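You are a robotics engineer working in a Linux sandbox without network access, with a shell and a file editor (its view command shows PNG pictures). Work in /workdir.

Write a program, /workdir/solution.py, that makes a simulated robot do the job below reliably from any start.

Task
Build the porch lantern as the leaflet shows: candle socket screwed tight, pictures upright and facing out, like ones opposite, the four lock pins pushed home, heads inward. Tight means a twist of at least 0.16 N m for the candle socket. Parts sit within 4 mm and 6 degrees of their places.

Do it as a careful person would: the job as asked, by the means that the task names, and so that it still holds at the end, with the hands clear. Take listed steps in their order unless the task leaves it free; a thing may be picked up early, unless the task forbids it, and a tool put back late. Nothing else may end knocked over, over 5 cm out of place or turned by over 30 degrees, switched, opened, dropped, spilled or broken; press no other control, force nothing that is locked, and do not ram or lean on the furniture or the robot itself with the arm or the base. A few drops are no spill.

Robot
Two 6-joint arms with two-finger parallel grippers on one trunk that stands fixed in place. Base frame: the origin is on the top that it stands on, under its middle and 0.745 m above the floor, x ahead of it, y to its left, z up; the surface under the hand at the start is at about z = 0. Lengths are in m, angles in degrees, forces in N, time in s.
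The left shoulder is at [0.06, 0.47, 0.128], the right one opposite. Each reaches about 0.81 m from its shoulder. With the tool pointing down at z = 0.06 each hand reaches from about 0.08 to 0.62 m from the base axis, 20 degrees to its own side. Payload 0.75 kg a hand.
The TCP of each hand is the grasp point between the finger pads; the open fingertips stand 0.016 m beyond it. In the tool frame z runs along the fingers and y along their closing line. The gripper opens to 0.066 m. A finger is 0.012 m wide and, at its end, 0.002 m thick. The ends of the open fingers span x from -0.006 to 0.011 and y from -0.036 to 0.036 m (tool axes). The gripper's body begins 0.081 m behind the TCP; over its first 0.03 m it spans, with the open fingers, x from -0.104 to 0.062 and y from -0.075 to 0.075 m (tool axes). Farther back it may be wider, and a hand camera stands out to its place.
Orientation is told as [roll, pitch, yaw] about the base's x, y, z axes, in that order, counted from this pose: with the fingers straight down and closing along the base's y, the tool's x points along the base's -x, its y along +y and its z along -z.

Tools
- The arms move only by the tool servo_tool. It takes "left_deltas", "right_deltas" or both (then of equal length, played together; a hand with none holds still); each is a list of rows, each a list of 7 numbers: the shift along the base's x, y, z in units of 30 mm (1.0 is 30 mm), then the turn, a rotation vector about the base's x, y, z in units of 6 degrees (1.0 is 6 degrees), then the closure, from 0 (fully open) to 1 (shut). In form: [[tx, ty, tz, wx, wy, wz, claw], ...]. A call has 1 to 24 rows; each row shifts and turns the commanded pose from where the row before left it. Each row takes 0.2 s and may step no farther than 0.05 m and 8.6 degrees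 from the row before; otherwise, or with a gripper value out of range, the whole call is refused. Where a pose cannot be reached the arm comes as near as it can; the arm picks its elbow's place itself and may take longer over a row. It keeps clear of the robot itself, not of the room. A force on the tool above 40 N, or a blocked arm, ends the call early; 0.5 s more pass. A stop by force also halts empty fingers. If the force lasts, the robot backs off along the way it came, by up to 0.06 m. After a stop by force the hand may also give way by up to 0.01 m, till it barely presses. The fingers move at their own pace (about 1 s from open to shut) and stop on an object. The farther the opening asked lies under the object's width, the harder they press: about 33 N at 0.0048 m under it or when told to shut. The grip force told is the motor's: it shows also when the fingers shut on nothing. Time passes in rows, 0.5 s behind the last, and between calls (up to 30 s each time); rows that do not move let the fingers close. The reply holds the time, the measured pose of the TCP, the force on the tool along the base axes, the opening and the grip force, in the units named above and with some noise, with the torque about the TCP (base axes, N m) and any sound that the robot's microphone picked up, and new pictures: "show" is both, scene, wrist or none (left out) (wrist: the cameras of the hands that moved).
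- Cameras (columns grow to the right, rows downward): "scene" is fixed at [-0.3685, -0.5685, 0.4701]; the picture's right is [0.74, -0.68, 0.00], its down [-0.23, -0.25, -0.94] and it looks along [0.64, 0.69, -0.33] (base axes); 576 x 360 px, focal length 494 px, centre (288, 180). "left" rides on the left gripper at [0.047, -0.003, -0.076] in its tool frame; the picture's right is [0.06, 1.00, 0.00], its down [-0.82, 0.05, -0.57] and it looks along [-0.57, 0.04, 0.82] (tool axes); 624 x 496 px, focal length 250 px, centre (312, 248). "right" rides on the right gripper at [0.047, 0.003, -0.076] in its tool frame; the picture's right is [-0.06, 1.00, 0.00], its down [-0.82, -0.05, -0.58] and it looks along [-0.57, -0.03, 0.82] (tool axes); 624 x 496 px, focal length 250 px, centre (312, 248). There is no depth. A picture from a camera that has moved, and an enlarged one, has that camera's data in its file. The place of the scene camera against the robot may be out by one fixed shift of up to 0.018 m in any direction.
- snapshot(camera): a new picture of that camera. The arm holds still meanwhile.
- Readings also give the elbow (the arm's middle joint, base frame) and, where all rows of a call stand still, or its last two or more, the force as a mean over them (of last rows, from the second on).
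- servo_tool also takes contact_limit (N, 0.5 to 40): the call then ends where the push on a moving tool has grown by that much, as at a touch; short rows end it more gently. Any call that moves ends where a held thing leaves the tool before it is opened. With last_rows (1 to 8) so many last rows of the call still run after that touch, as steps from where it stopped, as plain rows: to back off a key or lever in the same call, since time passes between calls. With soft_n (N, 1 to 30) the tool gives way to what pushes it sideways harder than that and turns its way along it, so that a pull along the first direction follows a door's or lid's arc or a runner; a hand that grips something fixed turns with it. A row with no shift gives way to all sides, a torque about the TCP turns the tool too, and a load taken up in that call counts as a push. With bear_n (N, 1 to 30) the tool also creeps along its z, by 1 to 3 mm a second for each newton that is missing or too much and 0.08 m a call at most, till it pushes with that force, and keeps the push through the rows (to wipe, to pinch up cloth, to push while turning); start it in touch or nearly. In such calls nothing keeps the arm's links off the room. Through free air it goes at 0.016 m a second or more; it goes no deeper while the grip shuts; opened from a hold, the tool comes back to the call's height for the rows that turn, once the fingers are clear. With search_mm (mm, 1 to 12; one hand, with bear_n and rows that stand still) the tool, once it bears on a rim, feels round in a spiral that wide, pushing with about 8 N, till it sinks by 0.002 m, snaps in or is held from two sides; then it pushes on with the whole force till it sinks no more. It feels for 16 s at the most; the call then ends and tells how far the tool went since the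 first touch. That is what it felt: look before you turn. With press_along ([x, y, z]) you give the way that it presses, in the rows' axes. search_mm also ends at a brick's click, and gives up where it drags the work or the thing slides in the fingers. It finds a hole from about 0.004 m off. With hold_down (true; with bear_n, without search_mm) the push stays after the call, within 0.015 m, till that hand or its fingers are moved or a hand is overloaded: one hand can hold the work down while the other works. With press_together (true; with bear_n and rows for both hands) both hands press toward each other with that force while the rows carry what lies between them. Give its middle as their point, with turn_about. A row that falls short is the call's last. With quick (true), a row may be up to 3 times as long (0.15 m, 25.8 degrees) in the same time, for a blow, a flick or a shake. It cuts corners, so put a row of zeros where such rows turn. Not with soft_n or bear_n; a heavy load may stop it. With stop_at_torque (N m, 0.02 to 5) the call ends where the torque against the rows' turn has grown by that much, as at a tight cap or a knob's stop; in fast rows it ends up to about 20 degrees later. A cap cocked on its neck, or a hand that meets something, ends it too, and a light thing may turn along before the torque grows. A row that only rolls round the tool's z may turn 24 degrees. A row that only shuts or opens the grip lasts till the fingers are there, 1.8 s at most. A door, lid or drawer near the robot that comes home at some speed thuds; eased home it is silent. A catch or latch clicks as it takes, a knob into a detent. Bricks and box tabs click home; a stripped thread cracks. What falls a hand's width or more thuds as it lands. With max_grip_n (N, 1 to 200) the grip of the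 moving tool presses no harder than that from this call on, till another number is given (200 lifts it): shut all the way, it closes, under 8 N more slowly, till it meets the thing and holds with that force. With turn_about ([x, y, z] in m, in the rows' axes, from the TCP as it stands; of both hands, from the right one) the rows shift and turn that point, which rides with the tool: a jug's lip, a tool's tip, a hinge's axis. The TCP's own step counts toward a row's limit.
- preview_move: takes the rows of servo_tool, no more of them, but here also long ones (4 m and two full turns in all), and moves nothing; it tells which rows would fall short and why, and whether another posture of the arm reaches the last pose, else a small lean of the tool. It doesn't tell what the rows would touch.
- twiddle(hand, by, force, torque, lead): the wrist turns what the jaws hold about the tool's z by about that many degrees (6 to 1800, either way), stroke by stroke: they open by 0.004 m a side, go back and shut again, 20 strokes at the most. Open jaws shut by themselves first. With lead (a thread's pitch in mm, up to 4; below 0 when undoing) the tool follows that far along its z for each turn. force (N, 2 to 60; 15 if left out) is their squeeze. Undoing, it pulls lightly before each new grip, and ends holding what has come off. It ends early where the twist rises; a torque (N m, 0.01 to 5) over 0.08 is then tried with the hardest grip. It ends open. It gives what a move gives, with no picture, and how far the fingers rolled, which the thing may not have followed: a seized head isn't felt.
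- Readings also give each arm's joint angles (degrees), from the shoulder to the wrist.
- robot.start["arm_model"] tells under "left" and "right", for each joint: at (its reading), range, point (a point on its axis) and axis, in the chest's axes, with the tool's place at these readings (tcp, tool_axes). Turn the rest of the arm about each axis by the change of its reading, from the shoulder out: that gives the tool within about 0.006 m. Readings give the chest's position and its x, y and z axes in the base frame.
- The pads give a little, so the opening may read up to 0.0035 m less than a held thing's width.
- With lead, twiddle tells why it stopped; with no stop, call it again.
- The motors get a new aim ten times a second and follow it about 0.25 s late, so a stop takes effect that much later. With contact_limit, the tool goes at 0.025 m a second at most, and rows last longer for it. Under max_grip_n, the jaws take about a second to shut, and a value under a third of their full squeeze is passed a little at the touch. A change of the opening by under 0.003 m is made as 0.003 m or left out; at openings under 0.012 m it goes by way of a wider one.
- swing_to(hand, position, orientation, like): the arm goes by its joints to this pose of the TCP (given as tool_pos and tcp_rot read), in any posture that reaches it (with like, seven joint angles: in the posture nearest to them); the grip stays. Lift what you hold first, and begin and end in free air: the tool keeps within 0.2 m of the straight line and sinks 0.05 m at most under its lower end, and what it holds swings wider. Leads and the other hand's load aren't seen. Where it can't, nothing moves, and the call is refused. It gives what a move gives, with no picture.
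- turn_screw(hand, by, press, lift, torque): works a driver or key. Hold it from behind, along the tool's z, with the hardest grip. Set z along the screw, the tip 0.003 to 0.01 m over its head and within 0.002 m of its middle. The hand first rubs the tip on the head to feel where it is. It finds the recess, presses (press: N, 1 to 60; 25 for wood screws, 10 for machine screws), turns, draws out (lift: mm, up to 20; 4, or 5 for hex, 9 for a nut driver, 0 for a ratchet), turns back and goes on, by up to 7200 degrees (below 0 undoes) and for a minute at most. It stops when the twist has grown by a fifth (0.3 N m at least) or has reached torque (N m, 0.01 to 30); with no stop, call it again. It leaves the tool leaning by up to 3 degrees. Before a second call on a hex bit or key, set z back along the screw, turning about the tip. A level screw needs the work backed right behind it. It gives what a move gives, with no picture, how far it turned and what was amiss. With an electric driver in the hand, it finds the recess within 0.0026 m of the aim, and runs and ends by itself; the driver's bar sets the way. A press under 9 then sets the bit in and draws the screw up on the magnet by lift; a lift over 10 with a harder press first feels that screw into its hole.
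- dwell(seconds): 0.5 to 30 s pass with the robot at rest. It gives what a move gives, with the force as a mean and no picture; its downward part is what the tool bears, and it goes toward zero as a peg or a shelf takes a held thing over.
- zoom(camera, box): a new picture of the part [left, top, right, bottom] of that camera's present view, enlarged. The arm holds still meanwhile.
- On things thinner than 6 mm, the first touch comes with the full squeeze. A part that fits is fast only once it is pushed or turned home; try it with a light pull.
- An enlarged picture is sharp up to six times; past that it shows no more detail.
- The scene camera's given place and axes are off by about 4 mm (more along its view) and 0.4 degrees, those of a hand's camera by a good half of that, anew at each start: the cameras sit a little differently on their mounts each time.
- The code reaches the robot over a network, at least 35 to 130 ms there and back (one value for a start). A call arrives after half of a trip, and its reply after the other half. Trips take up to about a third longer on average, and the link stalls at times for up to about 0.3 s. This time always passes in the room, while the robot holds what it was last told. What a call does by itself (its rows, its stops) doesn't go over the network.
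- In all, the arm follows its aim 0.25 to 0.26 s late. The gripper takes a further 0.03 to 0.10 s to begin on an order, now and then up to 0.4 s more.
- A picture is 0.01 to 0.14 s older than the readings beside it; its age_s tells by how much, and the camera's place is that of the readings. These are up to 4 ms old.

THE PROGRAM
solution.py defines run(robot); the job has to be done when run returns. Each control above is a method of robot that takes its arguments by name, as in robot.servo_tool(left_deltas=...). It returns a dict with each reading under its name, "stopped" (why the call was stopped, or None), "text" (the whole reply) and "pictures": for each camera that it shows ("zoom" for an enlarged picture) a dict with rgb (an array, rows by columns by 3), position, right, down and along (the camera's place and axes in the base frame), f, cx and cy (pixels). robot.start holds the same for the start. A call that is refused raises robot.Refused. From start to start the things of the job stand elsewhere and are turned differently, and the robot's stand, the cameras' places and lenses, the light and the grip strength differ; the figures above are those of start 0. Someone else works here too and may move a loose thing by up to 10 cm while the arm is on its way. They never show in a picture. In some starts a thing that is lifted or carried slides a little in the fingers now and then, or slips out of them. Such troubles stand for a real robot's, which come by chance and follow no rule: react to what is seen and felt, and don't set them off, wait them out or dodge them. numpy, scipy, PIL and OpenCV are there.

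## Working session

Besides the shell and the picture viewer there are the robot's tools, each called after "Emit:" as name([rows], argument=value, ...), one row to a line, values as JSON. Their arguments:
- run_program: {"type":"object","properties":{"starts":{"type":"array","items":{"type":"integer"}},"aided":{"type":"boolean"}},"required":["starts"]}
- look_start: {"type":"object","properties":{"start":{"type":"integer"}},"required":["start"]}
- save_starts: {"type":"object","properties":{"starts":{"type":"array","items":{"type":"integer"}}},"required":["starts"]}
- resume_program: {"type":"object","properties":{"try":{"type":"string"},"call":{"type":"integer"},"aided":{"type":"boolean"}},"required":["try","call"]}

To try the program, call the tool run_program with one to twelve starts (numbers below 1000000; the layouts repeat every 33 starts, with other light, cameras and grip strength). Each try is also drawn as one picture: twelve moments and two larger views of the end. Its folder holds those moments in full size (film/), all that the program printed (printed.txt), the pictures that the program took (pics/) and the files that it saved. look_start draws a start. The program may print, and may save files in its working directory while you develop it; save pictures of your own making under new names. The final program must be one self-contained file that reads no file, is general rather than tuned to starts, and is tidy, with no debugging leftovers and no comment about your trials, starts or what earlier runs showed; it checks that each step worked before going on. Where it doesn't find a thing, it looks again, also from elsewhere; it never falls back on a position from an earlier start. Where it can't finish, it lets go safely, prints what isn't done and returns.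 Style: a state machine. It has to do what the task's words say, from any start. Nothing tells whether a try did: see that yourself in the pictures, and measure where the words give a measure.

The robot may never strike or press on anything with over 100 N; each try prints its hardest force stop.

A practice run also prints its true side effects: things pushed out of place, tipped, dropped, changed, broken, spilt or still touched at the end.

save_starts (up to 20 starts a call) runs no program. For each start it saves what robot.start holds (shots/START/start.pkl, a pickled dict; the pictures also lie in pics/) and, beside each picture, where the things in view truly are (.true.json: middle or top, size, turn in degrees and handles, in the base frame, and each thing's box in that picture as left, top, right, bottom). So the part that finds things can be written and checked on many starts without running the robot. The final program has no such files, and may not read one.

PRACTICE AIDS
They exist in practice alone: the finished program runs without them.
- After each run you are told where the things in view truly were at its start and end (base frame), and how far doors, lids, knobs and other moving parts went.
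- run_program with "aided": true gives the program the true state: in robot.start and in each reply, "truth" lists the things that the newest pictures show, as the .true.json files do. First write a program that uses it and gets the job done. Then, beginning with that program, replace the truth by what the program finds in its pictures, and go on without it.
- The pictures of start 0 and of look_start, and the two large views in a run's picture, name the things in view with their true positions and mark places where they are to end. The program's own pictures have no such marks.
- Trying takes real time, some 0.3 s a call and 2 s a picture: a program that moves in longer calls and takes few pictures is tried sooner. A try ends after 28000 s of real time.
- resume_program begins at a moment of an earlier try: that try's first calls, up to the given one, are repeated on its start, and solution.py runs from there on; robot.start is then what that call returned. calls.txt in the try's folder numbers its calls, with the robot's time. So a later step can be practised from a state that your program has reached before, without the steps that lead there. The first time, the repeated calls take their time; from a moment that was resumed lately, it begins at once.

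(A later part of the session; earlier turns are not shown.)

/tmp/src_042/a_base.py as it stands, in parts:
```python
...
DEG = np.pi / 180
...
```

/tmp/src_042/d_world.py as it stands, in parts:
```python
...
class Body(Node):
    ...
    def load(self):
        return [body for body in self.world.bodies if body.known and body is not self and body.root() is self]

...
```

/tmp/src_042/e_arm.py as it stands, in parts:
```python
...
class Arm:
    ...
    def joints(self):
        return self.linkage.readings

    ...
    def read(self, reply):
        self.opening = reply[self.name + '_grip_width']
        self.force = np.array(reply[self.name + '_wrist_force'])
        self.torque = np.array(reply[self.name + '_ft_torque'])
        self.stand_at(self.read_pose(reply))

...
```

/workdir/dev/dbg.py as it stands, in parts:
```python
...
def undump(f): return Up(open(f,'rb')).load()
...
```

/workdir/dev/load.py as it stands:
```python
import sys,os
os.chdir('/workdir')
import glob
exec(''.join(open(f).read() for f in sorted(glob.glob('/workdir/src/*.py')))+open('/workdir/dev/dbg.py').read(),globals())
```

```bash
cd /workdir; for r in runs/042_start* runs/040_start* runs/039_start*; do echo -n "${r#runs/}: "; awk '/STOPPED.*torque/{s=1} s==1&&/ mv /{match($0,/Mz [-0-9.]+/);printf "afterstop %s | ",substr($0,RSTART,RLENGTH);s=0} / twist/{t=$5" j6 "$7;f=1} f&&/ mv . 1 C/{match($0,/miss.*Mz [-0-9.]+/);x=substr($0,RSTART,RLENGTH);l=t" -> "x;f=0} END{print l}' $r/log.txt; done | cut -c1-220
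```

```text
042_start430: afterstop Mz -0.13 | 0.302 j6 -38.6 -> miss [ 0.1 -0.   0.1] [-0.  -0.   0.1] F [-1.1, 1.6, -1.2] Mz -0.09
042_start432: afterstop Mz -0.23 | 0.307 j6 15.1 -> miss [ 0.  -0.1  0.1] [-0.  0. -0.] F [-2.2, 4.2, -1.1] Mz -0.16
042_start433: afterstop Mz -0.21 | 0.325 j6 49.6 -> miss [ 0.1 -0.  -0. ] [0.  0.  0.1] F [-3.0, 4.6, -2.9] Mz -0.2
042_start434: afterstop Mz -0.19 | 0.327 j6 51.7 -> miss [0.1 0.  0. ] [0.  0.  0.1] F [-1.0, 3.0, -2.5] Mz -0.21
042_start435: afterstop Mz -0.11 | 0.365 j6 41.2 -> miss [ 0.   0.  -0.1] [0.  0.  0.1] F [-0.9, 2.5, -1.1] Mz -0.13
042_start438: afterstop Mz -0.25 | 0.360 j6 -145.7 -> miss [ 0.   0.1 -0. ] [0.1 0.1 0.2] F [-2.5, 3.1, -3.0] Mz -0.24
042_start441: afterstop Mz -0.18 | 0.312 j6 119.8 -> miss [ 0.   0.  -0.1] [-0.1 -0.   0.1] F [4.6, -5.9, 4.1] Mz -0.06
042_start443: afterstop Mz -0.28 | 0.316 j6 113.0 -> miss [ 0.1  0.1 -0.1] [-0.1 -0.1  0.2] F [8.8, -13.3, 6.3] Mz -0.25
042_start446: afterstop Mz -0.26 | 0.314 j6 104.5 -> miss [ 0.  -0.   0.1] [-0.1 -0.   0.1] F [5.9, -8.5, 3.8] Mz -0.25
042_start448: afterstop Mz -0.13 | 0.310 j6 -46.4 -> miss [0.1 0.1 0.1] [-0.  -0.   0.1] F [1.1, -0.2, 2.4] Mz -0.14
042_start450: afterstop Mz -0.22 | 0.363 j6 9.8 -> miss [0.1 0.1 0.1] [-0.  -0.   0.1] F [0.9, -0.6, 0.9] Mz -0.14
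042_start458: afterstop Mz 0.02 | 0.619 j6 98.8 -> miss [0.  0.1 0.2] [-0.  -0.   0.1] F [-6.1, 9.4, -4.7] Mz 0.02
040_start396: afterstop Mz -0.17 | 0.394 j6 -87.2 -> miss [-0.  -0.1  0. ] [0.  0.  0.1] F [-1.0, 1.2, 0.0] Mz -0.13
040_start398: afterstop Mz -0.17 | 0.432 j6 104.0 -> miss [ 0.   0.  -0.1] [-0.   0.   0.1] F [10.3, -13.8, 4.3] Mz -0.13
040_start403: afterstop Mz -0.19 | 0.301 j6 34.2 -> miss [ 0.  -0.   0.1] [-0.  -0.   0.1] F [-4.0, 5.4, -1.8] Mz -0.15
040_start409: afterstop Mz -0.36 | 0.293 j6 80.9 -> miss [-0.1  0.  -0.1] [0.  0.1 0.1] F [-0.1, 1.9, 0.2] Mz -0.31
040_start412: afterstop Mz -0.25 | 0.314 j6 57.4 -> miss [ 0.  -0.   0.1] [ 0.1 -0.   0.1] F [5.5, -7.3, 3.3] Mz -0.26
040_start413: afterstop Mz -0.19 | 0.310 j6 -8.0 -> miss [ 0.  0. -0.] [-0.1 -0.1  0.1] F [3.4, -6.9, 3.3] Mz -0.13
040_start414: afterstop Mz -0.2 | 0.304 j6 41.5 -> miss [ 0.  -0.   0.1] [ 0.  -0.   0.2] F [6.7, -5.1, 4.6] Mz -0.08
040_start416: afterstop Mz -0.2 | 0.295 j6 26.6 -> miss [ 0.  -0.   0.1] [0.1 0.  0. ] F [-3.0, 4.4, -1.6] Mz -0.19
040_start422: afterstop Mz -0.23 | 0.303 j6 -122.2 -> miss [0.  0.  0.1] [0.  0.1 0.1] F [-2.4, 2.6, -1.7] Mz -0.17
040_start424: afterstop Mz -0.18 | 0.310 j6 70.3 -> miss [-0.1  0.   0.1] [ 0.  -0.   0.1] F [2.7, -3.8, 4.2] Mz -0.1
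040_start425: afterstop Mz -0.25 | 0.333 j6 -83.7 -> miss [0.1 0.1 0.1] [-0.   0.1  0.1] F [2.6, -3.3, 2.7] Mz -0.23
040_start426: afterstop Mz -0.17 | 0.291 j6 -19.3 -> miss [0.1 0.1 0. ] [-0.1 -0.1  0.2] F [2.4, -5.9, 1.0] Mz -0.17
039_start338: afterstop Mz 0.02 | 0.372 j6 -70.1 -> miss [ 0.1 -0.   0.1] [-0.  -0.   0.1] F [-0.5, -0.2, 1.4] Mz -0.04
039_start340: afterstop Mz -0.22 | 0.342 j6 32.4 -> miss [ 0.  -0.1  0.1] [ 0.  -0.   0.1] F [2.2, -3.6, -2.1] Mz -0.15
039_start341: afterstop Mz -0.22 | 0.302 j6 107.8 -> miss [-0.1  0.   0.1] [ 0.  -0.1  0.1] F [-1.6, 2.6, -0.3] Mz -0.13
039_start347: afterstop Mz -0.22 | 0.356 j6 32.7 -> miss [ 0. -0.  0.] [-0.1  0.   0.1] F [2.3, -4.1, 0.1] Mz -0.15
039_start352: afterstop Mz -0.2 | 0.312 j6 -105.9 -> miss [-0.  -0.1 -0. ] [ 0.1 -0.1  0.1] F [-7.2, 12.1, -4.0] Mz -0.24
039_start353: afterstop Mz -0.17 | 0.308 j6 103.0 -> miss [0.  0.  0.1] [-0.  -0.   0.1] F [-0.6, -0.5, 0.1] Mz -0.13
039_start354: afterstop Mz -0.28 | 0.326 j6 16.6 -> miss [-0.  0.  0.] [-0.  -0.   0.1] F [3.8, -6.0, 3.5] Mz -0.2
039_start356: afterstop Mz -0.21 | 0.340 j6 -4.4 -> miss [ 0.  -0.   0.1] [ 0.1 -0.1  0.1] F [-1.0, 0.8, -0.4] Mz -0.09
039_start357: afterstop Mz -0.06 | 0.338 j6 104.5 -> miss [-0.1 -0.1  0.1] [ 0.1 -0.1  0.1] F [0.6, -0.5, 2.4] Mz -0.05
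039_start358: 
039_start361: afterstop Mz -0.12 | 0.317 j6 -49.5 -> miss [0. 0. 0.] [0.1 0.  0.1] F [8.2, 14.4, 6.5] Mz -0.13
039_start362: afterstop Mz 0.03 | 0.365 j6 93.5 -> miss [-0.   0.   0.1] [-0.  0. -0.] F [6.4, -7.2, 2.8] Mz 0.02
```

```bash
cd /workdir; awk -F'[][ ]' '$2>=385 && $2<=462' runs/042_start458/log.txt | grep -v doubt | cut -c1-230; cat > /tmp/w.py <<'EOF'
exec(open('/workdir/dev/load.py').read())
import glob
for r in sorted(glob.glob('/workdir/runs/042_start*')):
    fs=sorted(glob.glob(r+'/s*.pkl'));tot=0;L=[]
    for a,b in zip(fs,fs[1:]):
        if a.endswith('_screw.pkl'):
            j0=undump(a)[0];j1=undump(b)[0];d=(j1.move.arm.joints[5]-j0.move.arm.joints[5])/DEG;L.append(round(d))
    print(r[-12:],L,sum(L))
EOF
OMP_NUM_THREADS=1 python /tmp/w.py
```

```text
[385 p81 662s]  mv l 1 C at [339.3  40.8  69.5] miss [0.  0.1 0.1] [0. 0. 0.] F [-0.6, 3.2, 0.5] Mz -0.03 w 39.8 eq [0.0, -0.0, 0.0, -0.0, 0.0, 0.0] sag [0.1, 0.6, 0.6, -0.0, -0.1, 0.1]
[386 p81 663s]  grip l 56.0 -> 55.8 0.0 shift [ 0.1  0.1 -0.1]
[394 p81 671s]  adv l left 0.3 (lat|left|F) 1.2|23.5|4 0.1|17.5|3 0.7|12.9|3 0.8|11.7|2 1.0|9.8|6 0.7|1.8|4 0.8|1.4|6 0.6|0.3|5 rot [0.1 0.  0.1] w 55.8
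[397 p82 680s] o082 left z1.4 Gbase 438 0.85 s0.4 0.3|Gpostholder 50 0.57 s0.7 0.4|base 214 0.77 s0.3 0.4|socket 224 0.92 s0.5 0.2|postholder 41 0.60 s1.3 0.6
[397 p82 680s] == grasp real 1329 cpu 108
[410 p82 695s]  adv l left -0.1 (lat|left|F) 3.2|29.3|-1 2.0|27.6|-4 0.2|27.5|-0 0.6|26.1|-1 1.0|23.9|0 1.3|22.5|3 1.7|17.9|1 0.9|15.9|4 0.5|13.3|5 0.4|10.3|4 1.0|5.9|4 0.6|2.7|5 0.5|-0.1|4 rot [-0.3 -0.1 -0.1] w 55.8
[411 p82 696s]  grip l 0.0 -> 41.0 33.0 shift [ 0.6  0.6 -1. ]
[411 p82 696s] == screw real 1351 cpu 109
[412 p82 697s]  mv l 1 C at [339.1  40.3  68.3] miss [ 0.  -0.1  0. ] [ 0.  -0.1  0.3] F [0.2, 0.0, 3.5] Mz -0.09 w 41.0 eq [-0.0, -0.0, 0.0, 0.1, -0.1, -0.4] sag [0.1, 0.6, 0.6, -0.0, -0.1, 0.1]
[416 p82 716s] == regrip real 1395 cpu 109
[417 p82 716s]  mv l 1 C at [339.5  40.4  66.6] miss [0.  0.1 0.1] [0. 0. 0.] F [-6.5, 10.9, -2.2] Mz -0.02 w 41.0 eq [0.0, -0.0, 0.0, -0.0, 0.0, 0.0] sag [0.1, 0.6, 0.6, -0.0, -0.1, 0.1]
[418 p82 718s]  grip l 56.0 -> 55.9 0.0 shift [-1.  -0.8 -0.1]
[425 p82 726s]  adv l left 0.0 (lat|left|F) 1.2|22.5|3 0.3|16.7|3 0.2|13.4|4 0.6|12.5|3 1.2|10.6|7 0.2|4.0|7 1.0|0.0|7 rot [0.4 0.3 0.3] w 55.9
[428 p83 735s] o083 left z1.4 Gbase 437 0.83 s1.0 0.3|Gpostholder 46 0.52 s0.5 0.2|base 212 0.85 s0.3 0.3|socket 225 0.90 s0.6 0.6|postholder 40 0.54 s0.6 0.2
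[428 p83 735s] == grasp real 1423 cpu 110
[440 p83 748s]  adv l left -0.1 (lat|left|F) 1.6|28.4|2 1.1|27.9|3 0.5|25.5|-0 2.1|25.0|-2 1.9|21.9|-2 0.8|18.0|-0 1.3|16.1|1 3.1|14.3|4 1.3|9.9|4 0.8|6.2|4 0.5|4.7|4 0.9|-0.1|4 rot [-0.3 -0.3 -0.2] w 55.9
[441 p83 749s]  grip l 0.0 -> 39.9 32.8 shift [ 0.9  1.3 -1.4]
[441 p83 749s] == screw real 1440 cpu 110
[442 p83 751s]  mv l 1 C at [338.8  41.7  66.9] miss [-0.1 -0.   0. ] [-0.  -0.   0.1] F [-4.4, 6.9, -0.7] Mz 0.02 w 39.9 eq [-0.0, -0.0, 0.0, 0.0, -0.0, -0.1] sag [0.1, 0.6, 0.6, -0.0, -0.1, 0.1]
[446 p83 767s] STOPPED servo_tool stopped in row 5 (left hand): the torque grew by the amount asked; the commanded pose is now the measured one
[447 p83 768s]  mv l 1 C at [338.3  40.9  65.4] miss [0. 0. 0.] [0. 0. 0.] F [-2.1, 3.7, -0.9] Mz 0.02 w 39.9 eq [0.0, 0.0, 0.0, 0.0, 0.0, 0.0] sag [0.1, 0.6, 0.6, -0.0, -0.1, 0.1]
[452 p83 773s]  twist 0.288 j6 98.7
[456 p83 777s]  twist 0.619 j6 98.8
[456 p83 777s] == release real 1499 cpu 111
[457 p83 778s]  mv l 1 C at [338.3  40.9  65.4] miss [0.  0.1 0.2] [-0.  -0.   0.1] F [-6.1, 9.4, -4.7] Mz 0.02 w 39.9 eq [0.0, -0.0, 0.0, 0.0, 0.0, -0.1] sag [0.1, 0.6, 0.6, -0.0, -0.1, 0.1]
[458 p83 779s]  grip l 50.0 -> 50.0 0.2 shift [-0.3  0.5  0.5]
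042_start430 [6, 317, 318, 318, 116] 1075
042_start432 [287, 311, 311, 171] 1080
042_start433 [239, 317, 317, 209] 1082
042_start434 [246, 312, 312, 206] 1076
042_start435 [240, 311, 317, 200] 1068
042_start438 [131, 312, 311, 310, 13] 1077
042_start441 [192, 312, 312, 275] 1091
042_start443 [179, 311, 311, 271] 1072
042_start446 [197, 317, 311, 261] 1086
042_start448 [11, 317, 317, 311, 109] 1065
042_start450 [282, 318, 312, 169] 1081
042_start458 [203, 311, 312, 253] 1079
```

```bash
cd /workdir; grep -H "slipped" runs/03[5-9]*/log.txt runs/04*/log.txt | cut -c1-150; awk -F'[][ ]' '$2>=515 && $2<=585' runs/042_start430/log.txt | grep "adv\|doubt\|FAILED\|MOVE\|PLAN" | uniq | cut -c1-330
```

```text
runs/035_start29/log.txt:[173 p39 294s] FAILED drag the base slipped out of the left hand
runs/036_start253/log.txt:[182 p72 332s] FAILED carry the socket slipped out of the left hand
runs/038_start1/log.txt:[192 p56 380s] FAILED carry the socket slipped out of the left hand
runs/038_start13/log.txt:[153 p47 343s] FAILED carry the post slipped out of the left hand
runs/038_start13/log.txt:[204 p55 450s] FAILED carry the post slipped out of the left hand
runs/038_start13/log.txt:[246 p63 535s] FAILED carry the post slipped out of the left hand
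runs/038_start15/log.txt:[145 p49 334s] FAILED carry the pin slipped out of the left hand
runs/038_start15/log.txt:[193 p60 422s] FAILED carry the pin slipped out of the right hand
runs/038_start19/log.txt:[359 p139 760s] FAILED carry the post slipped out of the left hand
runs/038_start19/log.txt:[436 p156 935s] FAILED carry the post slipped out of the left hand
runs/038_start19/log.txt:[514 p174 1136s] FAILED carry the post slipped out of the left hand
runs/038_start20/log.txt:[174 p54 398s] FAILED carry the post slipped out of the left hand
runs/038_start20/log.txt:[242 p67 543s] FAILED carry the post slipped out of the left hand
runs/038_start25/log.txt:[226 p73 484s] FAILED carry the post slipped out of the left hand
runs/038_start25/log.txt:[275 p85 586s] FAILED carry the post slipped out of the left hand
runs/038_start25/log.txt:[329 p93 704s] FAILED carry the post slipped out of the left hand
runs/038_start30/log.txt:[197 p73 410s] FAILED carry the pin slipped out of the right hand
runs/038_start4/log.txt:[144 p48 311s] FAILED carry the socket slipped out of the left hand
runs/038_start4/log.txt:[195 p59 424s] FAILED carry the socket slipped out of the left hand
runs/038_start5/log.txt:[139 p44 308s] FAILED carry the candle slipped out of the left hand
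runs/038_start5/log.txt:[229 p65 582s] FAILED carry the candle slipped out of the right hand
runs/038_start6/log.txt:[148 p46 331s] FAILED carry the candle slipped out of the right hand
runs/038_start9/log.txt:[173 p71 331s] FAILED carry the candle slipped out of the left hand
runs/040_start425/log.txt:[203 p59 336s] FAILED drag the base slipped out of the left hand
[515 p85 859s]  adv l left -0.7 (lat|left|F) 0.8|36.8|5 0.7|33.0|5 0.4|28.6|5 0.4|24.1|6 0.6|19.8|6 0.4|16.5|4 1.8|13.8|6 1.1|8.8|3 0.3|3.2|5 0.7|-0.7|6 rot [0.1 0.1 0.1] w 21.3
[522 p87 879s]  doubt 0.37 miss [[1.1, -2.9, 17.2]] inhand [-0.9  1.   0.6 -0.1  0.1 -0. ]
[523 p88 879s]  doubt 0.25 miss [[0.9, -3.1, 16.9]] inhand [-1.   0.9  0.4 -0.1  0.1  0.1]
[525 p88 882s]  adv l left -3.9 (lat|left|F) 3.2|3.3|4 1.8|-3.9|4 rot [ 0.2 -0.  -0.1] w 21.3
[526 p89 882s]  doubt 0.25 miss [[0.8, -1.4, 6.2]] inhand [-0.9  0.9  0.5 -0.1  0.1  0.1]
[536 p89 893s]  adv l left 6.4 (lat|left|F) 2.4|10.3|4 2.0|9.5|1 0.5|9.0|4 0.3|7.6|2 1.0|7.2|4 1.0|6.7|9 1.1|6.6|10 1.0|6.6|12 1.5|6.4|13 1.7|6.4|8 rot [-0.8 -0.5 -0.2] w 21.3
[536 p89 893s]  doubt 0.36 miss [[0.9, -1.4, -0.6]] inhand [-0.9  0.9  0.5 -0.1  0.1  0.1]
[536 p89 893s] FAILED insert the post did not go in
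[540 p89 897s]  adv l left -1.3 (lat|left|F) 0.4|9.7|6 0.5|4.1|6 0.6|-1.3|5 rot [-0.2  0.   0. ] w 21.3
[541 p89 898s] PLAN 0.7 post2 left grip68 lean0 [ -2.   0. 136.] -> [260.  31.  34.] short0 2s
[544 p90 902s]  doubt 0.30 miss [[-2.0, -2.4, 16.7]] inhand [-1.2  1.5  0.6  0.2  0.2  0.1]
[545 p91 902s]  doubt 0.23 miss [[-2.3, -2.5, 16.4]] inhand [-1.3  1.4  0.5  0.2  0.2  0.2]
[547 p91 905s]  adv l left -0.1 (lat|left|F) 0.4|4.2|4 1.0|-0.1|4 rot [0.3 0.2 0.2] w 21.3
[548 p92 905s]  doubt 0.21 miss [[-1.0, -1.5, 9.9]] inhand [-1.2  1.4  0.5  0.2  0.2  0.2]
[559 p92 917s]  adv l left 6.3 (lat|left|F) 0.6|15.3|4 1.5|12.8|4 1.3|10.7|4 1.3|8.2|4 1.4|8.1|3 1.2|6.9|3 1.1|6.5|10 1.1|6.5|13 1.2|6.4|13 1.6|6.4|13 1.7|6.3|14 rot [-0.7 -0.5  0.1] w 21.3
[559 p92 917s]  doubt 0.35 miss [[1.2, -1.2, -0.7]] inhand [-1.2  1.4  0.5  0.2  0.2  0.2]
[559 p92 917s] FAILED insert the post did not go in
[563 p92 921s]  adv l left -3.8 (lat|left|F) 0.7|11.3|5 0.3|4.4|6 0.6|-3.8|6 rot [-0.2 -0.2  0.1] w 21.3
[564 p92 921s] PLAN 1.5 post2 left grip68 lean0 [ -2.   0. 136.] -> [260.  31.  34.] short0 2s
[567 p93 925s]  doubt 0.30 miss [[-0.5, -3.7, 17.0]] inhand [-1.4  1.9  0.7  0.4  0.3  0.2]
[568 p94 925s]  doubt 0.23 miss [[-0.8, -3.7, 16.7]] inhand [-1.5  1.9  0.5  0.4  0.3  0.3]
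[570 p94 928s]  adv l left -2.8 (lat|left|F) 0.5|2.2|5 1.5|-2.8|4 rot [0.4 0.2 0.2] w 21.3
[571 p95 928s]  doubt 0.21 miss [[-0.9, -0.9, 7.3]] inhand [-1.5  1.9  0.6  0.4  0.3  0.3]
[578 p95 936s]  adv l left 0.4 (lat|left|F) 2.4|11.4|2 2.0|11.3|4 1.9|10.0|5 1.0|7.1|4 0.9|5.8|2 0.6|3.6|6 0.5|0.4|4 rot [ 0.3  0.1 -0.1] w 21.3
[578 p95 936s]  doubt 0.32 miss [[0.3, 0.3, -6.6]] inhand [-1.5  1.9  0.6  0.4  0.3  0.3]
[583 p95 941s]  adv l left 3.7 (lat|left|F) 0.4|14.2|4 0.3|8.3|3 0.6|3.9|6 0.5|3.8|8 1.2|3.7|11 rot [-0.3 -0.3 -0. ] w 21.3
```

```bash
cd /workdir; cat src/c_vision.py src/f_find.py
```

```text
# ---------------------------------------------------------------- pictures

BINS = 8
OPPONENT = np.array([[1 / 3, 1 / 3, 1 / 3], [1.2, -1.2, 0], [0.5, 0.5, -1]], np.float32)


class Lens:
    """The pinhole model of a picture."""

    def __init__(self, data):
        self.focal = data['f']
        self.centre = np.array([data['cx'], data['cy']]) - 0.5
        self.size = np.array(np.shape(data['rgb'])[1::-1])

    def project(self, points):
        """Pixels of points in the camera's frame; points behind it land far outside."""
        depth = points[..., 2:]
        pixels = points[..., :2] / np.maximum(depth, 0.005) * self.focal + self.centre
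        return np.where(depth > 0.005, pixels, -1e4)

    def contains(self, pixels, border=3):
        return ((pixels > border) & (pixels < self.size - 1 - border)).all(-1)


class Picture(Lens):
    """One camera picture with the edge measurements that are made in it."""

    def __init__(self, data, camera=None):
        super().__init__(data)
        self.camera, self.rgb, self.maps = camera, np.asarray(data['rgb'])[..., :3], {}
        self.channels = cv2.GaussianBlur(self.rgb.astype(np.float32), (0, 0), 0.7) @ OPPONENT.T

    def edge_map(self, level):
        """Edge strength by direction, pooled over blocks of `level` pixels."""
        if 0 not in self.maps:
            dx, dy = (cv2.Sobel(self.channels, -1, *order) / 4 for order in ((1, 0), (0, 1)))
            xx, yy, xy = (dx * dx).sum(2), (dy * dy).sum(2), (dx * dy).sum(2)
            light = cv2.blur(self.channels[..., 0], (5, 5)) + 25
            strength = np.clip((np.sqrt(xx + yy) / light - 0.03) / 0.15, 0, 1)
            angle = np.arctan2(2 * xy, xx - yy) / 2
            self.maps[0] = [strength * np.cos(angle - np.float32(k * np.pi / BINS)) ** 12
                            for k in range(BINS)]
        if level not in self.maps:
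            layers = []
            for layer in self.maps[0]:
                layer = cv2.dilate(layer, np.ones((level | 1, level | 1)))
                layer = cv2.resize(layer, None, fx=1 / level, fy=1 / level,
                                   interpolation=cv2.INTER_AREA)
                layer = cv2.GaussianBlur(layer, (0, 0), 1.2) - 0.7 * cv2.blur(layer, (11, 11))
                layers.append(np.pad(layer, 1))
            self.maps[level] = np.array(layers)
        return self.maps[level]

    def edge_score(self, pixels, normals, level):
        """How well an edge of the given direction shows at each pixel."""
        layers = self.edge_map(level)
        bins = np.round(np.arctan2(normals[..., 1], normals[..., 0]) / np.pi * BINS).astype(int)
        cells = np.clip((pixels + 0.5) / level + 1, 0, np.array(layers.shape[:0:-1]) - 1).astype(int)
        return layers[bins % BINS, cells[..., 1], cells[..., 0]]

    def edges_near(self, pixels, normals, reach):
        """Offsets and strengths of the edges met along each normal."""
        steps = np.arange(-np.ceil(reach) - 2, np.ceil(reach) + 2.1, 0.5)
        tangents = normals[:, ::-1] * [1, -1]
        rows = []
        for side in (-2, -1, 0, 1, 2):
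            grid = (pixels + side * tangents)[:, None] + normals[:, None] * steps[:, None]
            rows.append(cv2.remap(self.channels, grid.astype(np.float32), None, cv2.INTER_CUBIC,
                                  borderMode=cv2.BORDER_REPLICATE))
        profile = np.mean(rows, 0)
        slope = norm(profile[:, 4:] - profile[:, :-4], axis=2)
        slant = norm((rows[3] + rows[4] - rows[0] - rows[1])[:, 3:-3] / 3, axis=2)
        light = (profile[:, 5:-1, 0] + profile[:, 1:-5, 0]) / 2 + 25
        before, middle, after = slope[:, :-2], slope[:, 1:-1], slope[:, 2:]
        peak = (middle > before) & (middle >= after)
        offsets = steps[3:-3] + 0.25 * (before - after) / np.minimum(before - 2 * middle + after, -1e-6)
        strength = np.clip(((middle - slant) / light - 0.02) / 0.06, 0, 1)
        return np.where(peak, offsets, 0), strength * peak


class EdgeSamples:
    """Points on the visible edges of a shape, and how they move in the picture with its pose."""

    def __init__(self, picture, shape, relative, hidden):
        eye = inverse(relative)[:3, 3]
        lines = shape.contours(eye)
        length = norm(lines[:, 1] - lines[:, 0], axis=1)
        depth = np.maximum(apply(relative, lines)[..., 2].mean(1), 0.04)
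        ends = picture.project(apply(relative, lines))
        span = np.minimum(norm(ends[:, 1] - ends[:, 0], axis=1), length / depth * picture.focal)
        points, index = along(lines, span / 6)
        keep = picture.contains(picture.project(apply(relative, points)))
        keep[keep] = ~(shape.blocks(points[keep], eye, -0.2 * MM) | hidden(points[keep]))
        self.points, index = points[keep], index[keep]
        self.repeats = np.maximum(np.round(span / 6) * np.clip(10 * MM / length, 1 / 3, None), 1)[index]
        seen = apply(relative, self.points)
        self.pixels = picture.project(seen)
        self.scale = picture.focal / seen[:, 2]
        rays = np.zeros((len(seen), 2, 3))
        rays[:, 0, 0] = rays[:, 1, 1] = 1
        rays[:, :, 2] = -seen[:, :2] / seen[:, 2:]
        shifts = rays @ relative[:3, :3] * self.scale[:, None, None]
        self.motion = np.concatenate([shifts, np.cross(self.points[:, None], shifts)], axis=2)
        tangents = (shifts @ (lines[index, 1] - lines[index, 0])[..., None])[..., 0]
        self.normals = tangents[:, ::-1] * [1, -1] / (norm(tangents, axis=1, keepdims=True) + 1e-12)
        self.across = (self.normals[:, None] @ self.motion)[:, 0]

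    def __len__(self):
        return len(self.points)

    def doubt(self, covariance):
        """Typical standard deviation of the edges' places, in pixels."""
        return np.sqrt(np.percentile(((self.across @ covariance) * self.across).sum(1), 80))


class Fit:
    """A shape's pose in a camera's frame, found from the edges near a first guess."""

    def __init__(self, picture, shape, expected, covariance, hidden, guess):
        self.relative, self.support, self.count, self.merit = guess, 0.0, 0, -np.inf
        stiffness = np.linalg.inv(covariance + spread(0.05, 0.02))
        for widths in ((3, 2.2, 1.6, 1.2, 1), (1.4, 1, 1)):
            samples = EdgeSamples(picture, shape, self.relative, lambda p: hidden(p, self.relative))
            if len(samples) < 10:
                return
            tolerance = np.hypot(0.6, 0.2 * MM * samples.scale)
            variance = 0.4 ** 2 + (0.2 * MM * samples.scale) ** 2 * samples.repeats
            offsets, strength = picture.edges_near(samples.pixels, samples.normals,
                                                   min(2.5 * widths[0] * tolerance.max(), 14))
            pull, step = stiffness @ difference(self.relative, expected), np.zeros(6)
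            for width in widths:
                miss = (offsets - (samples.across @ step)[:, None]) / (width * tolerance[:, None])
                match = strength * np.exp(-miss ** 2 / 2)
                total = match.sum(1) + 1e-9
                weighted = samples.across.T * (total / (total + 0.3) / variance)
                self.information = weighted @ samples.across
                self.gradient = weighted @ ((match * offsets).sum(1) / total)
                step = np.linalg.solve(self.information + stiffness, self.gradient + pull)
            self.gradient = self.gradient - self.information @ step
            self.relative = self.relative @ small_pose(step)
        self.samples, self.matches = samples, match.max(1)
        self.support, self.count = self.matches.mean(), len(samples)
        offset = difference(expected, self.relative)
        self.surprise = np.sqrt(offset @ stiffness @ offset)
        self.merit = self.support - 0.008 * self.surprise ** 2
        self.good = self.support > 0.45 + 2 / self.count and self.surprise < 6

    def apart(self, other):
        """How far the edges of another fit lie from those of this one, as the picture shows them."""
        moved = self.samples.across @ difference(self.relative, other.relative) / self.samples.scale
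        return np.sqrt(np.mean(moved ** 2))


def first_guesses(picture, samples, covariance, count=3):
    """Pose offsets within a covariance at which the edges match best, coarse to fine."""
    doubt = samples.doubt(covariance)
    if doubt < 1.5:
        return []
    some = np.linspace(0, len(samples) - 1, min(len(samples), 140)).astype(int)
    pixels, normals = samples.pixels[some], samples.normals[some]
    motion, across = samples.motion[some], samples.across[some]
    root = np.linalg.cholesky(covariance + spread(0.01, 0.01))
    gains, axes = np.linalg.eigh((across @ root).T @ (across @ root) / len(some))
    draws = RANDOM.normal(size=(2500, 6)) * 1.3
    levels = [level for level in (8, 4, 2) if doubt > 2.5 * level or level == 2] + [2, 1]
    for level in levels:
        moved = pixels + (motion @ (root @ draws.T)).transpose(2, 0, 1)
        score = picture.edge_score(moved, normals, level).mean(1) - 0.002 * (draws ** 2).sum(1)
        order = np.argsort(-score)[:400]
        places, leaders = draws[order] @ (across @ root).T, []
        free = np.ones(len(order), bool)
        while free.any() and len(leaders) < 12:
            first = free.argmax()
            leaders.append(draws[order[first]])
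            free &= np.sqrt(((places - places[first]) ** 2).mean(1)) > 1.5 * level
        jitter = np.minimum(0.6, 0.8 * level / np.sqrt(np.maximum(gains, 1e-9)))
        draws = np.repeat(leaders, 100, axis=0)
        draws += RANDOM.normal(size=draws.shape) * jitter @ axes.T * RANDOM.random((len(draws), 1))
    return [root @ leader for leader in leaders[:count]]


def fit_shape(picture, shape, expected, covariance, hidden, pinned=None):
    """The best fit of a shape near its expected pose, or None where too little of it shows."""
    samples = EdgeSamples(picture, shape, expected, lambda points: hidden(points, expected))
    if len(samples) < 10:
        return None
    if pinned:
        hold = samples.across.T @ samples.across / len(samples) * 4 / pinned ** 2
        covariance = np.linalg.inv(np.linalg.inv(covariance + spread(0.05, 0.02)) + hold)
    guesses = [np.zeros(6)] + first_guesses(picture, samples, covariance)
    fits = [Fit(picture, shape, expected, covariance, hidden, expected @ small_pose(guess))
            for guess in guesses]
    best = max(fits, key=lambda fit: fit.merit)
    return best if best.count else None


# ---------------------------------------------------------------- finding things by colour

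RESTING = spread([15, 15, 0.4], [0.2, 0.2, 10])
LEANING = spread([15, 15, 0.5], [2.5, 0.3, 10])
TUMBLED = spread([15, 15, 6], [6, 6, 10])
QUARTERS = [pose(rotation=rot_z(quarter * np.pi / 2)) for quarter in range(4)]
TABLE_HUE = np.array([0.25, 0.32])
# Ranges of log brightness, log red/green and log green/blue, counted from the table's colour.
COLOURS = {
    'dark': ((-0.95, -0.1), (-0.14, 0.08), (-0.34, -0.11)),
    'red': ((-1.8, 0.2), (0.12, 0.9), (-0.25, 0.3)),
    'brass': ((-1.6, 0.6), (-0.15, 0.4), (0.17, 1.5)),
    'wood': ((0.22, 1.2), (-0.3, -0.06), (-0.15, 0.06)),
    'wax': ((0.25, 1.2), (-0.3, -0.11), (-0.25, -0.08)),
    'maple': ((-1.8, 0.3), (0.5, 2.5), (-0.6, 0.3)),
    'pine': ((-2.0, 0.0), (-1.6, -0.42), (-0.4, 0.6)),
}
# How light the leaflet is, from 0 to 9, in squares of 20 mm, row by row from its top left corner.
LEAFLET_PRINT = np.array([int(digit) for digit in (
    '877778877777999999999' '898678867898799889979' '898779877988898889989' '999999999999998999679'
    '964788599979976794459' '722375467555875794469' '986864447657854584458' '888865558999886898789'
    '688678865887899988888' '888888788988875788888' '866684358545732362237' '754485467445733362226'
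    '754475557555622362236' '744674467546886876667' '776777677767777777777')])


def log_colours(rgb):
    logs = np.log(cv2.GaussianBlur(rgb.astype(np.float32), (0, 0), 0.7) + 8)
    return np.dstack([logs.mean(2), logs[..., 0] - logs[..., 1], logs[..., 1] - logs[..., 2]])


def in_work_area(points):
    return ((points[..., :2] > WORK_AREA[0]) & (points[..., :2] < WORK_AREA[1])).all(-1)


class Pattern:
    """Points of a resting shape that show its colour from above, and points that do not.

    `rests` are the shape's poses among these points; they look alike but for small features.
    """

    def __init__(self, name, shape, colour, marks, blanks, step, least, prior=RESTING, rests=(np.eye(4),)):
        self.name, self.shape, self.colour, self.least = name, shape, colour, least
        self.marks, self.blanks, self.step = np.vstack(marks) * MM, np.vstack(blanks) * MM, step * MM
        self.prior, self.rests = prior, rests
        symmetry = 1 if prior is TUMBLED else shape.symmetry
        reach = norm((self.marks - self.marks[0])[:, :2], axis=1).max()
        count = int(2 * np.pi / symmetry * reach / self.step) + 1 if symmetry else 1
        self.yaws = np.arange(count) * 2 * np.pi / max(symmetry, 1) / count


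def lying(middle, height, tilts=(90,), headings=(0, 180), turns=(np.eye(4),)):
    """Poses of an upright shape that has fallen over, with its middle at a height over the origin."""
    return [pose(UP * height * MM, rot_z(heading * DEG) @ rot_y(tilt * DEG)) @ pose(-UP * middle * MM) @ one
            for tilt in tilts for heading in headings for one in turns]


def lattice(xs, ys, zs):
    return np.array(list(itertools.product(xs, ys, zs)), float)


def border(half, z, count=4):
    return along(np.array(outline(rectangle(half, half, z))), np.full(4, count))[0]


def post_set_shape():
    """The holder with its posts, as far as they look the same in any turn."""
    solids, edges = [box(56, 56, 0, 31)], wires(box(56, 56, 0, 31))
    for x, y, z in POST_PLACES:
        shaft, head = box(11, 11, z, z + POST_BODY, x, y), box(6, 6, z + POST_BODY, z + POST_TOP, x, y)
        solids += [shaft, head]
        edges += wires(shaft) + uprights(head)
    return Shape(solids, edges, symmetry=4)


def rail_shape():
    """The top rail of a panel, which shows from above however the panels hide each other."""
    rail = box(PANEL_HALF_WIDTH, 2.5, PANEL_HEIGHT - 9, PANEL_HEIGHT)
    return Shape([rail], outline(rail[4:]) + uprights(rail), symmetry=2)


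RAIL_TOP = RACK_FLOOR + PANEL_HEIGHT
PATTERNS = [
    Pattern('base', BASE, 'dark', [lattice((12, -12, 34, -34), (20, -20, 36, -36), [BASE_TOP]), border(70, BASE_TOP)],
            [border(92, BASE_TOP)], 7, 0.72),
    Pattern('post holder', post_set_shape(), 'red',
            [place + lattice([0], [0], (165, 135, 100, 60, 15)) for place in POST_PLACES],
            [lattice((-60, 0, 60), (-32, 32), (100, 165)), lattice((-32, 32), (-60, 0, 60), (100, 165)),
             POST_PLACES + (0, 0, 190)], 5, 0.5),
    Pattern('panel', rail_shape(), 'wood', [lattice((0, -12, 12, -24, 24, -36, 36, -49, 49), [0], [RAIL_TOP])],
            [lattice((-30, 0, 30), (-9, 9), [RAIL_TOP]), lattice((-59, -58, 58, 59), (-1, 1), [RAIL_TOP])],
            2, 0.65, LEANING, [pose(UP * RACK_FLOOR * MM)]),
    Pattern('frame', FRAME, 'dark', [lattice((35, -35), [0], [12]), border(68, 12), border(53, 12, 3)],
            [border(88, 12), lattice((-25, 0, 25), (-29, 29), [12])], 6, 0.6, rests=QUARTERS[:2]),
    Pattern('socket', SOCKET, 'brass', [[(0, 0, 28)], circle(16, 29, 12)], [circle(30, 26, 12)], 3, 0.55),
    Pattern('candle', CANDLE, 'wax', [circle(9, 50, 6), circle(14, 50, 10)], [circle(25, 50, 12)], 3, 0.5),
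    Pattern('pin', PIN, 'wood',
            [[(-7, 0, 16)], lattice((-10, -4), (-3, 3), [16]), lattice((8, 12, 16, 20, 23), [0], [6])],
            [lattice((12, 20), (-8, 8), [6]), [(33, 0, 6), (-21, 0, 16), (-7, 12, 16), (-7, -12, 16)]], 1.6, 0.55),
    Pattern('socket', SOCKET, 'brass', [[(0, 0, 21)], circle(14, 21, 10)], [circle(30, 21, 12)], 3, 0.5, TUMBLED,
            lying(21.5, 21.5, (56, 90), range(0, 360, 30))),
    Pattern('candle', CANDLE, 'wax', [lattice((0, -10, 10, -21, 21), (0, -11, 11), [17])],
            [lattice((-18, 0, 18), (-25, 25), [17]), lattice((-42, 42), (-12, 12), [17])], 3, 0.5, TUMBLED,
            lying(26.5, 17)),
    Pattern('post', POST, 'red',
            [lattice((0, -20, 20, -42, 42, -64, 64), (-6, 6), [11]), lattice((-80, 80), [0], [11])],
            [lattice((-50, 0, 50), (-25, 25), [11]), lattice((-82, 82), (-13, 13), [11])], 4, 0.5, TUMBLED,
            lying(POST_BODY / 2, 11, turns=QUARTERS)),
]


class Colours:
    """A picture's colours, counted from the table's, and which pixels show no known thing.

    Things are sought on the table, or else on the flat top of a support.
    """

    def __init__(self, world, picture, support=None):
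        self.picture, self.where, self.support = picture, picture.camera.pose(), support
        self.level = apply(support.pose(), support.shape.solids[0] * MM)[:, 2].max() if support else 0.0
        self.values = log_colours(picture.rgb)
        grid = np.stack(np.meshgrid(*(np.arange(3, size + 3, 6) for size in picture.size)), -1)
        ground = self.on_plane(grid.reshape(-1, 2), self.level + 2 * MM)
        clear = ~world.screen(picture.camera, self.where)(apply(inverse(self.where), ground))
        self.clear = clear.reshape(grid.shape[:2])
        cells = np.minimum(grid.reshape(-1, 2), picture.size - 1)[clear & in_work_area(ground)]
        table = self.values[cells[:, 1], cells[:, 0]]
        table = table[(np.abs(table[:, 1:] - TABLE_HUE) < 0.09).all(1)]
        if len(table) > 700 and not support:
            picture.camera.table_colours.append(np.median(table, axis=0))
        self.values -= np.median(picture.camera.table_colours or [(4.75, *TABLE_HUE)], axis=0)

    def on_plane(self, pixels, height):
        """Where the pixels' rays meet a level plane, or else a point far along them."""
        rays = np.c_[(pixels - self.picture.centre) / self.picture.focal, np.ones(len(pixels))]
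        rays = rays @ self.where[:3, :3].T
        length = (self.where[2, 3] - height) / np.maximum(-rays[:, 2:], 1e-6)
        return self.where[:3, 3] + rays * np.clip(length, 0.01, 2)

    def mask(self, colour):
        low, high = np.array(COLOURS[colour]).T
        return ((self.values > low) & (self.values < high)).all(2)

    def sample(self, mask, points):
        """The mask at points of the base frame, and which of them can be told."""
        pixels = self.picture.project(apply(inverse(self.where), points))
        x, y = np.moveaxis(np.clip(pixels.round(), 0, self.picture.size - 1).astype(int), -1, 0)
        return mask[y, x], self.picture.contains(pixels, 0) & self.clear[y // 6, x // 6]

    def leaflet_pose(self):
        """The pose at which the picture is most like the leaflet's print, or None if it is nowhere like it."""
        light = cv2.GaussianBlur(self.picture.rgb.mean(2), (0, 0), 1.5)
        squares = on_leaflet(np.arange(200, -201, -20), np.arange(290, 0, -20)) * MM
        places, best = lattice(np.arange(0.42, 0.7, 0.012), np.arange(-0.25, 0.45, 0.012), [0]), (0.0, None)
        for yaw in np.arange(-12, 13, 2) * DEG:
            values, told = self.sample(light, places[:, None] + squares @ rot_z(yaw).T)
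            seen, printed = ((one - (one * told).sum(1, keepdims=True) / (told.sum(1, keepdims=True) + 1e-6)) * told
                             for one in (values, LEAFLET_PRINT))
            likeness = (seen * printed).sum(1) / (norm(seen, axis=1) * norm(printed, axis=1) + 1e-6)
            likeness *= told.mean(1) > 0.35
            if likeness.max() > max(best[0], 0.8):
                best = (likeness.max(), pose(places[likeness.argmax()], rot_z(yaw)))
        return best[1]

    def candidates(self, pattern, count=4):
        """The poses at which a pattern matches best."""
        mask = self.mask(pattern.colour)
        y, x = np.nonzero(mask)
        keys = self.on_plane(np.c_[x, y][self.clear[y // 6, x // 6]], pattern.marks[0, 2] + self.level)
        keys = keys[in_work_area(keys)]
        if self.support:
            keys = keys[self.support.shape.distance(apply(inverse(self.support.pose()), keys) * (1, 1, 0)) < 8 * MM]
        keys = keys[np.unique(np.round(keys[:, :2] / pattern.step) @ (1, 4096), return_index=True)[1]]
        keys = keys[RANDOM.permutation(len(keys))[:2500]]
        scores, poses = [], []
        for yaw in pattern.yaws:
            origins = keys - rot_z(yaw) @ pattern.marks[0]
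            score = np.zeros(len(keys))
            for points, sign, share in ((pattern.marks, 1, 0.75), (pattern.blanks, -1, 0.5)):
                hits, told = self.sample(mask, origins[:, None] + points @ rot_z(yaw).T)
                score += sign * (hits & told).sum(1) / np.maximum(told.sum(1), 1)
                score -= told.mean(1) < share
            scores.append(score)
            poses.append(np.c_[origins[:, :2], np.full(len(keys), yaw)])
        scores, poses, found = np.concatenate(scores), np.concatenate(poses), []
        while len(found) < count and len(scores) and scores.max() > pattern.least:
            x, y, yaw = poses[(scores + 1e-3 * RANDOM.random(len(scores))).argmax()]
            found.append(pose((x, y, self.level), rot_z(yaw)))
            scores[norm(poses[:, :2] - (x, y), axis=1) < min(pattern.shape.radius, 0.025) + 3 * pattern.step] = -1
        return found
```

```bash
cd /workdir && python dev/lint.py; diff -r src /tmp/src_042 && echo same; cat src/*.py > solution.py && wc -l solution.py && python -c "import ast;ast.parse(open('solution.py').read());print('ok')" && grep -n "open(\|pickle\|truth\|dbg\|np.load\|imwrite" solution.py | head -20; df -h . | tail -1
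```

```text
unused local most __init__
unused local rim frame_shape
unused local strength edge_map
unused local angle edge_map
unused local view screen
unused local start close_along
unused local colours identify
unused local waiting endings
unused local point relay_costs
unused local low free_spots
unused local back gaps
unused local quarter study_panels
unused local kind genexpr
unused global Exception
unused global tuple
unknown attrs {'Counter', 'equations', 'start', 'Refused', 'simplices'}
never read {'__len__'}
long lines 0 lines 2904
same
2904 solution.py
ok
/dev/vda        252G   28G   54G  35% /
```

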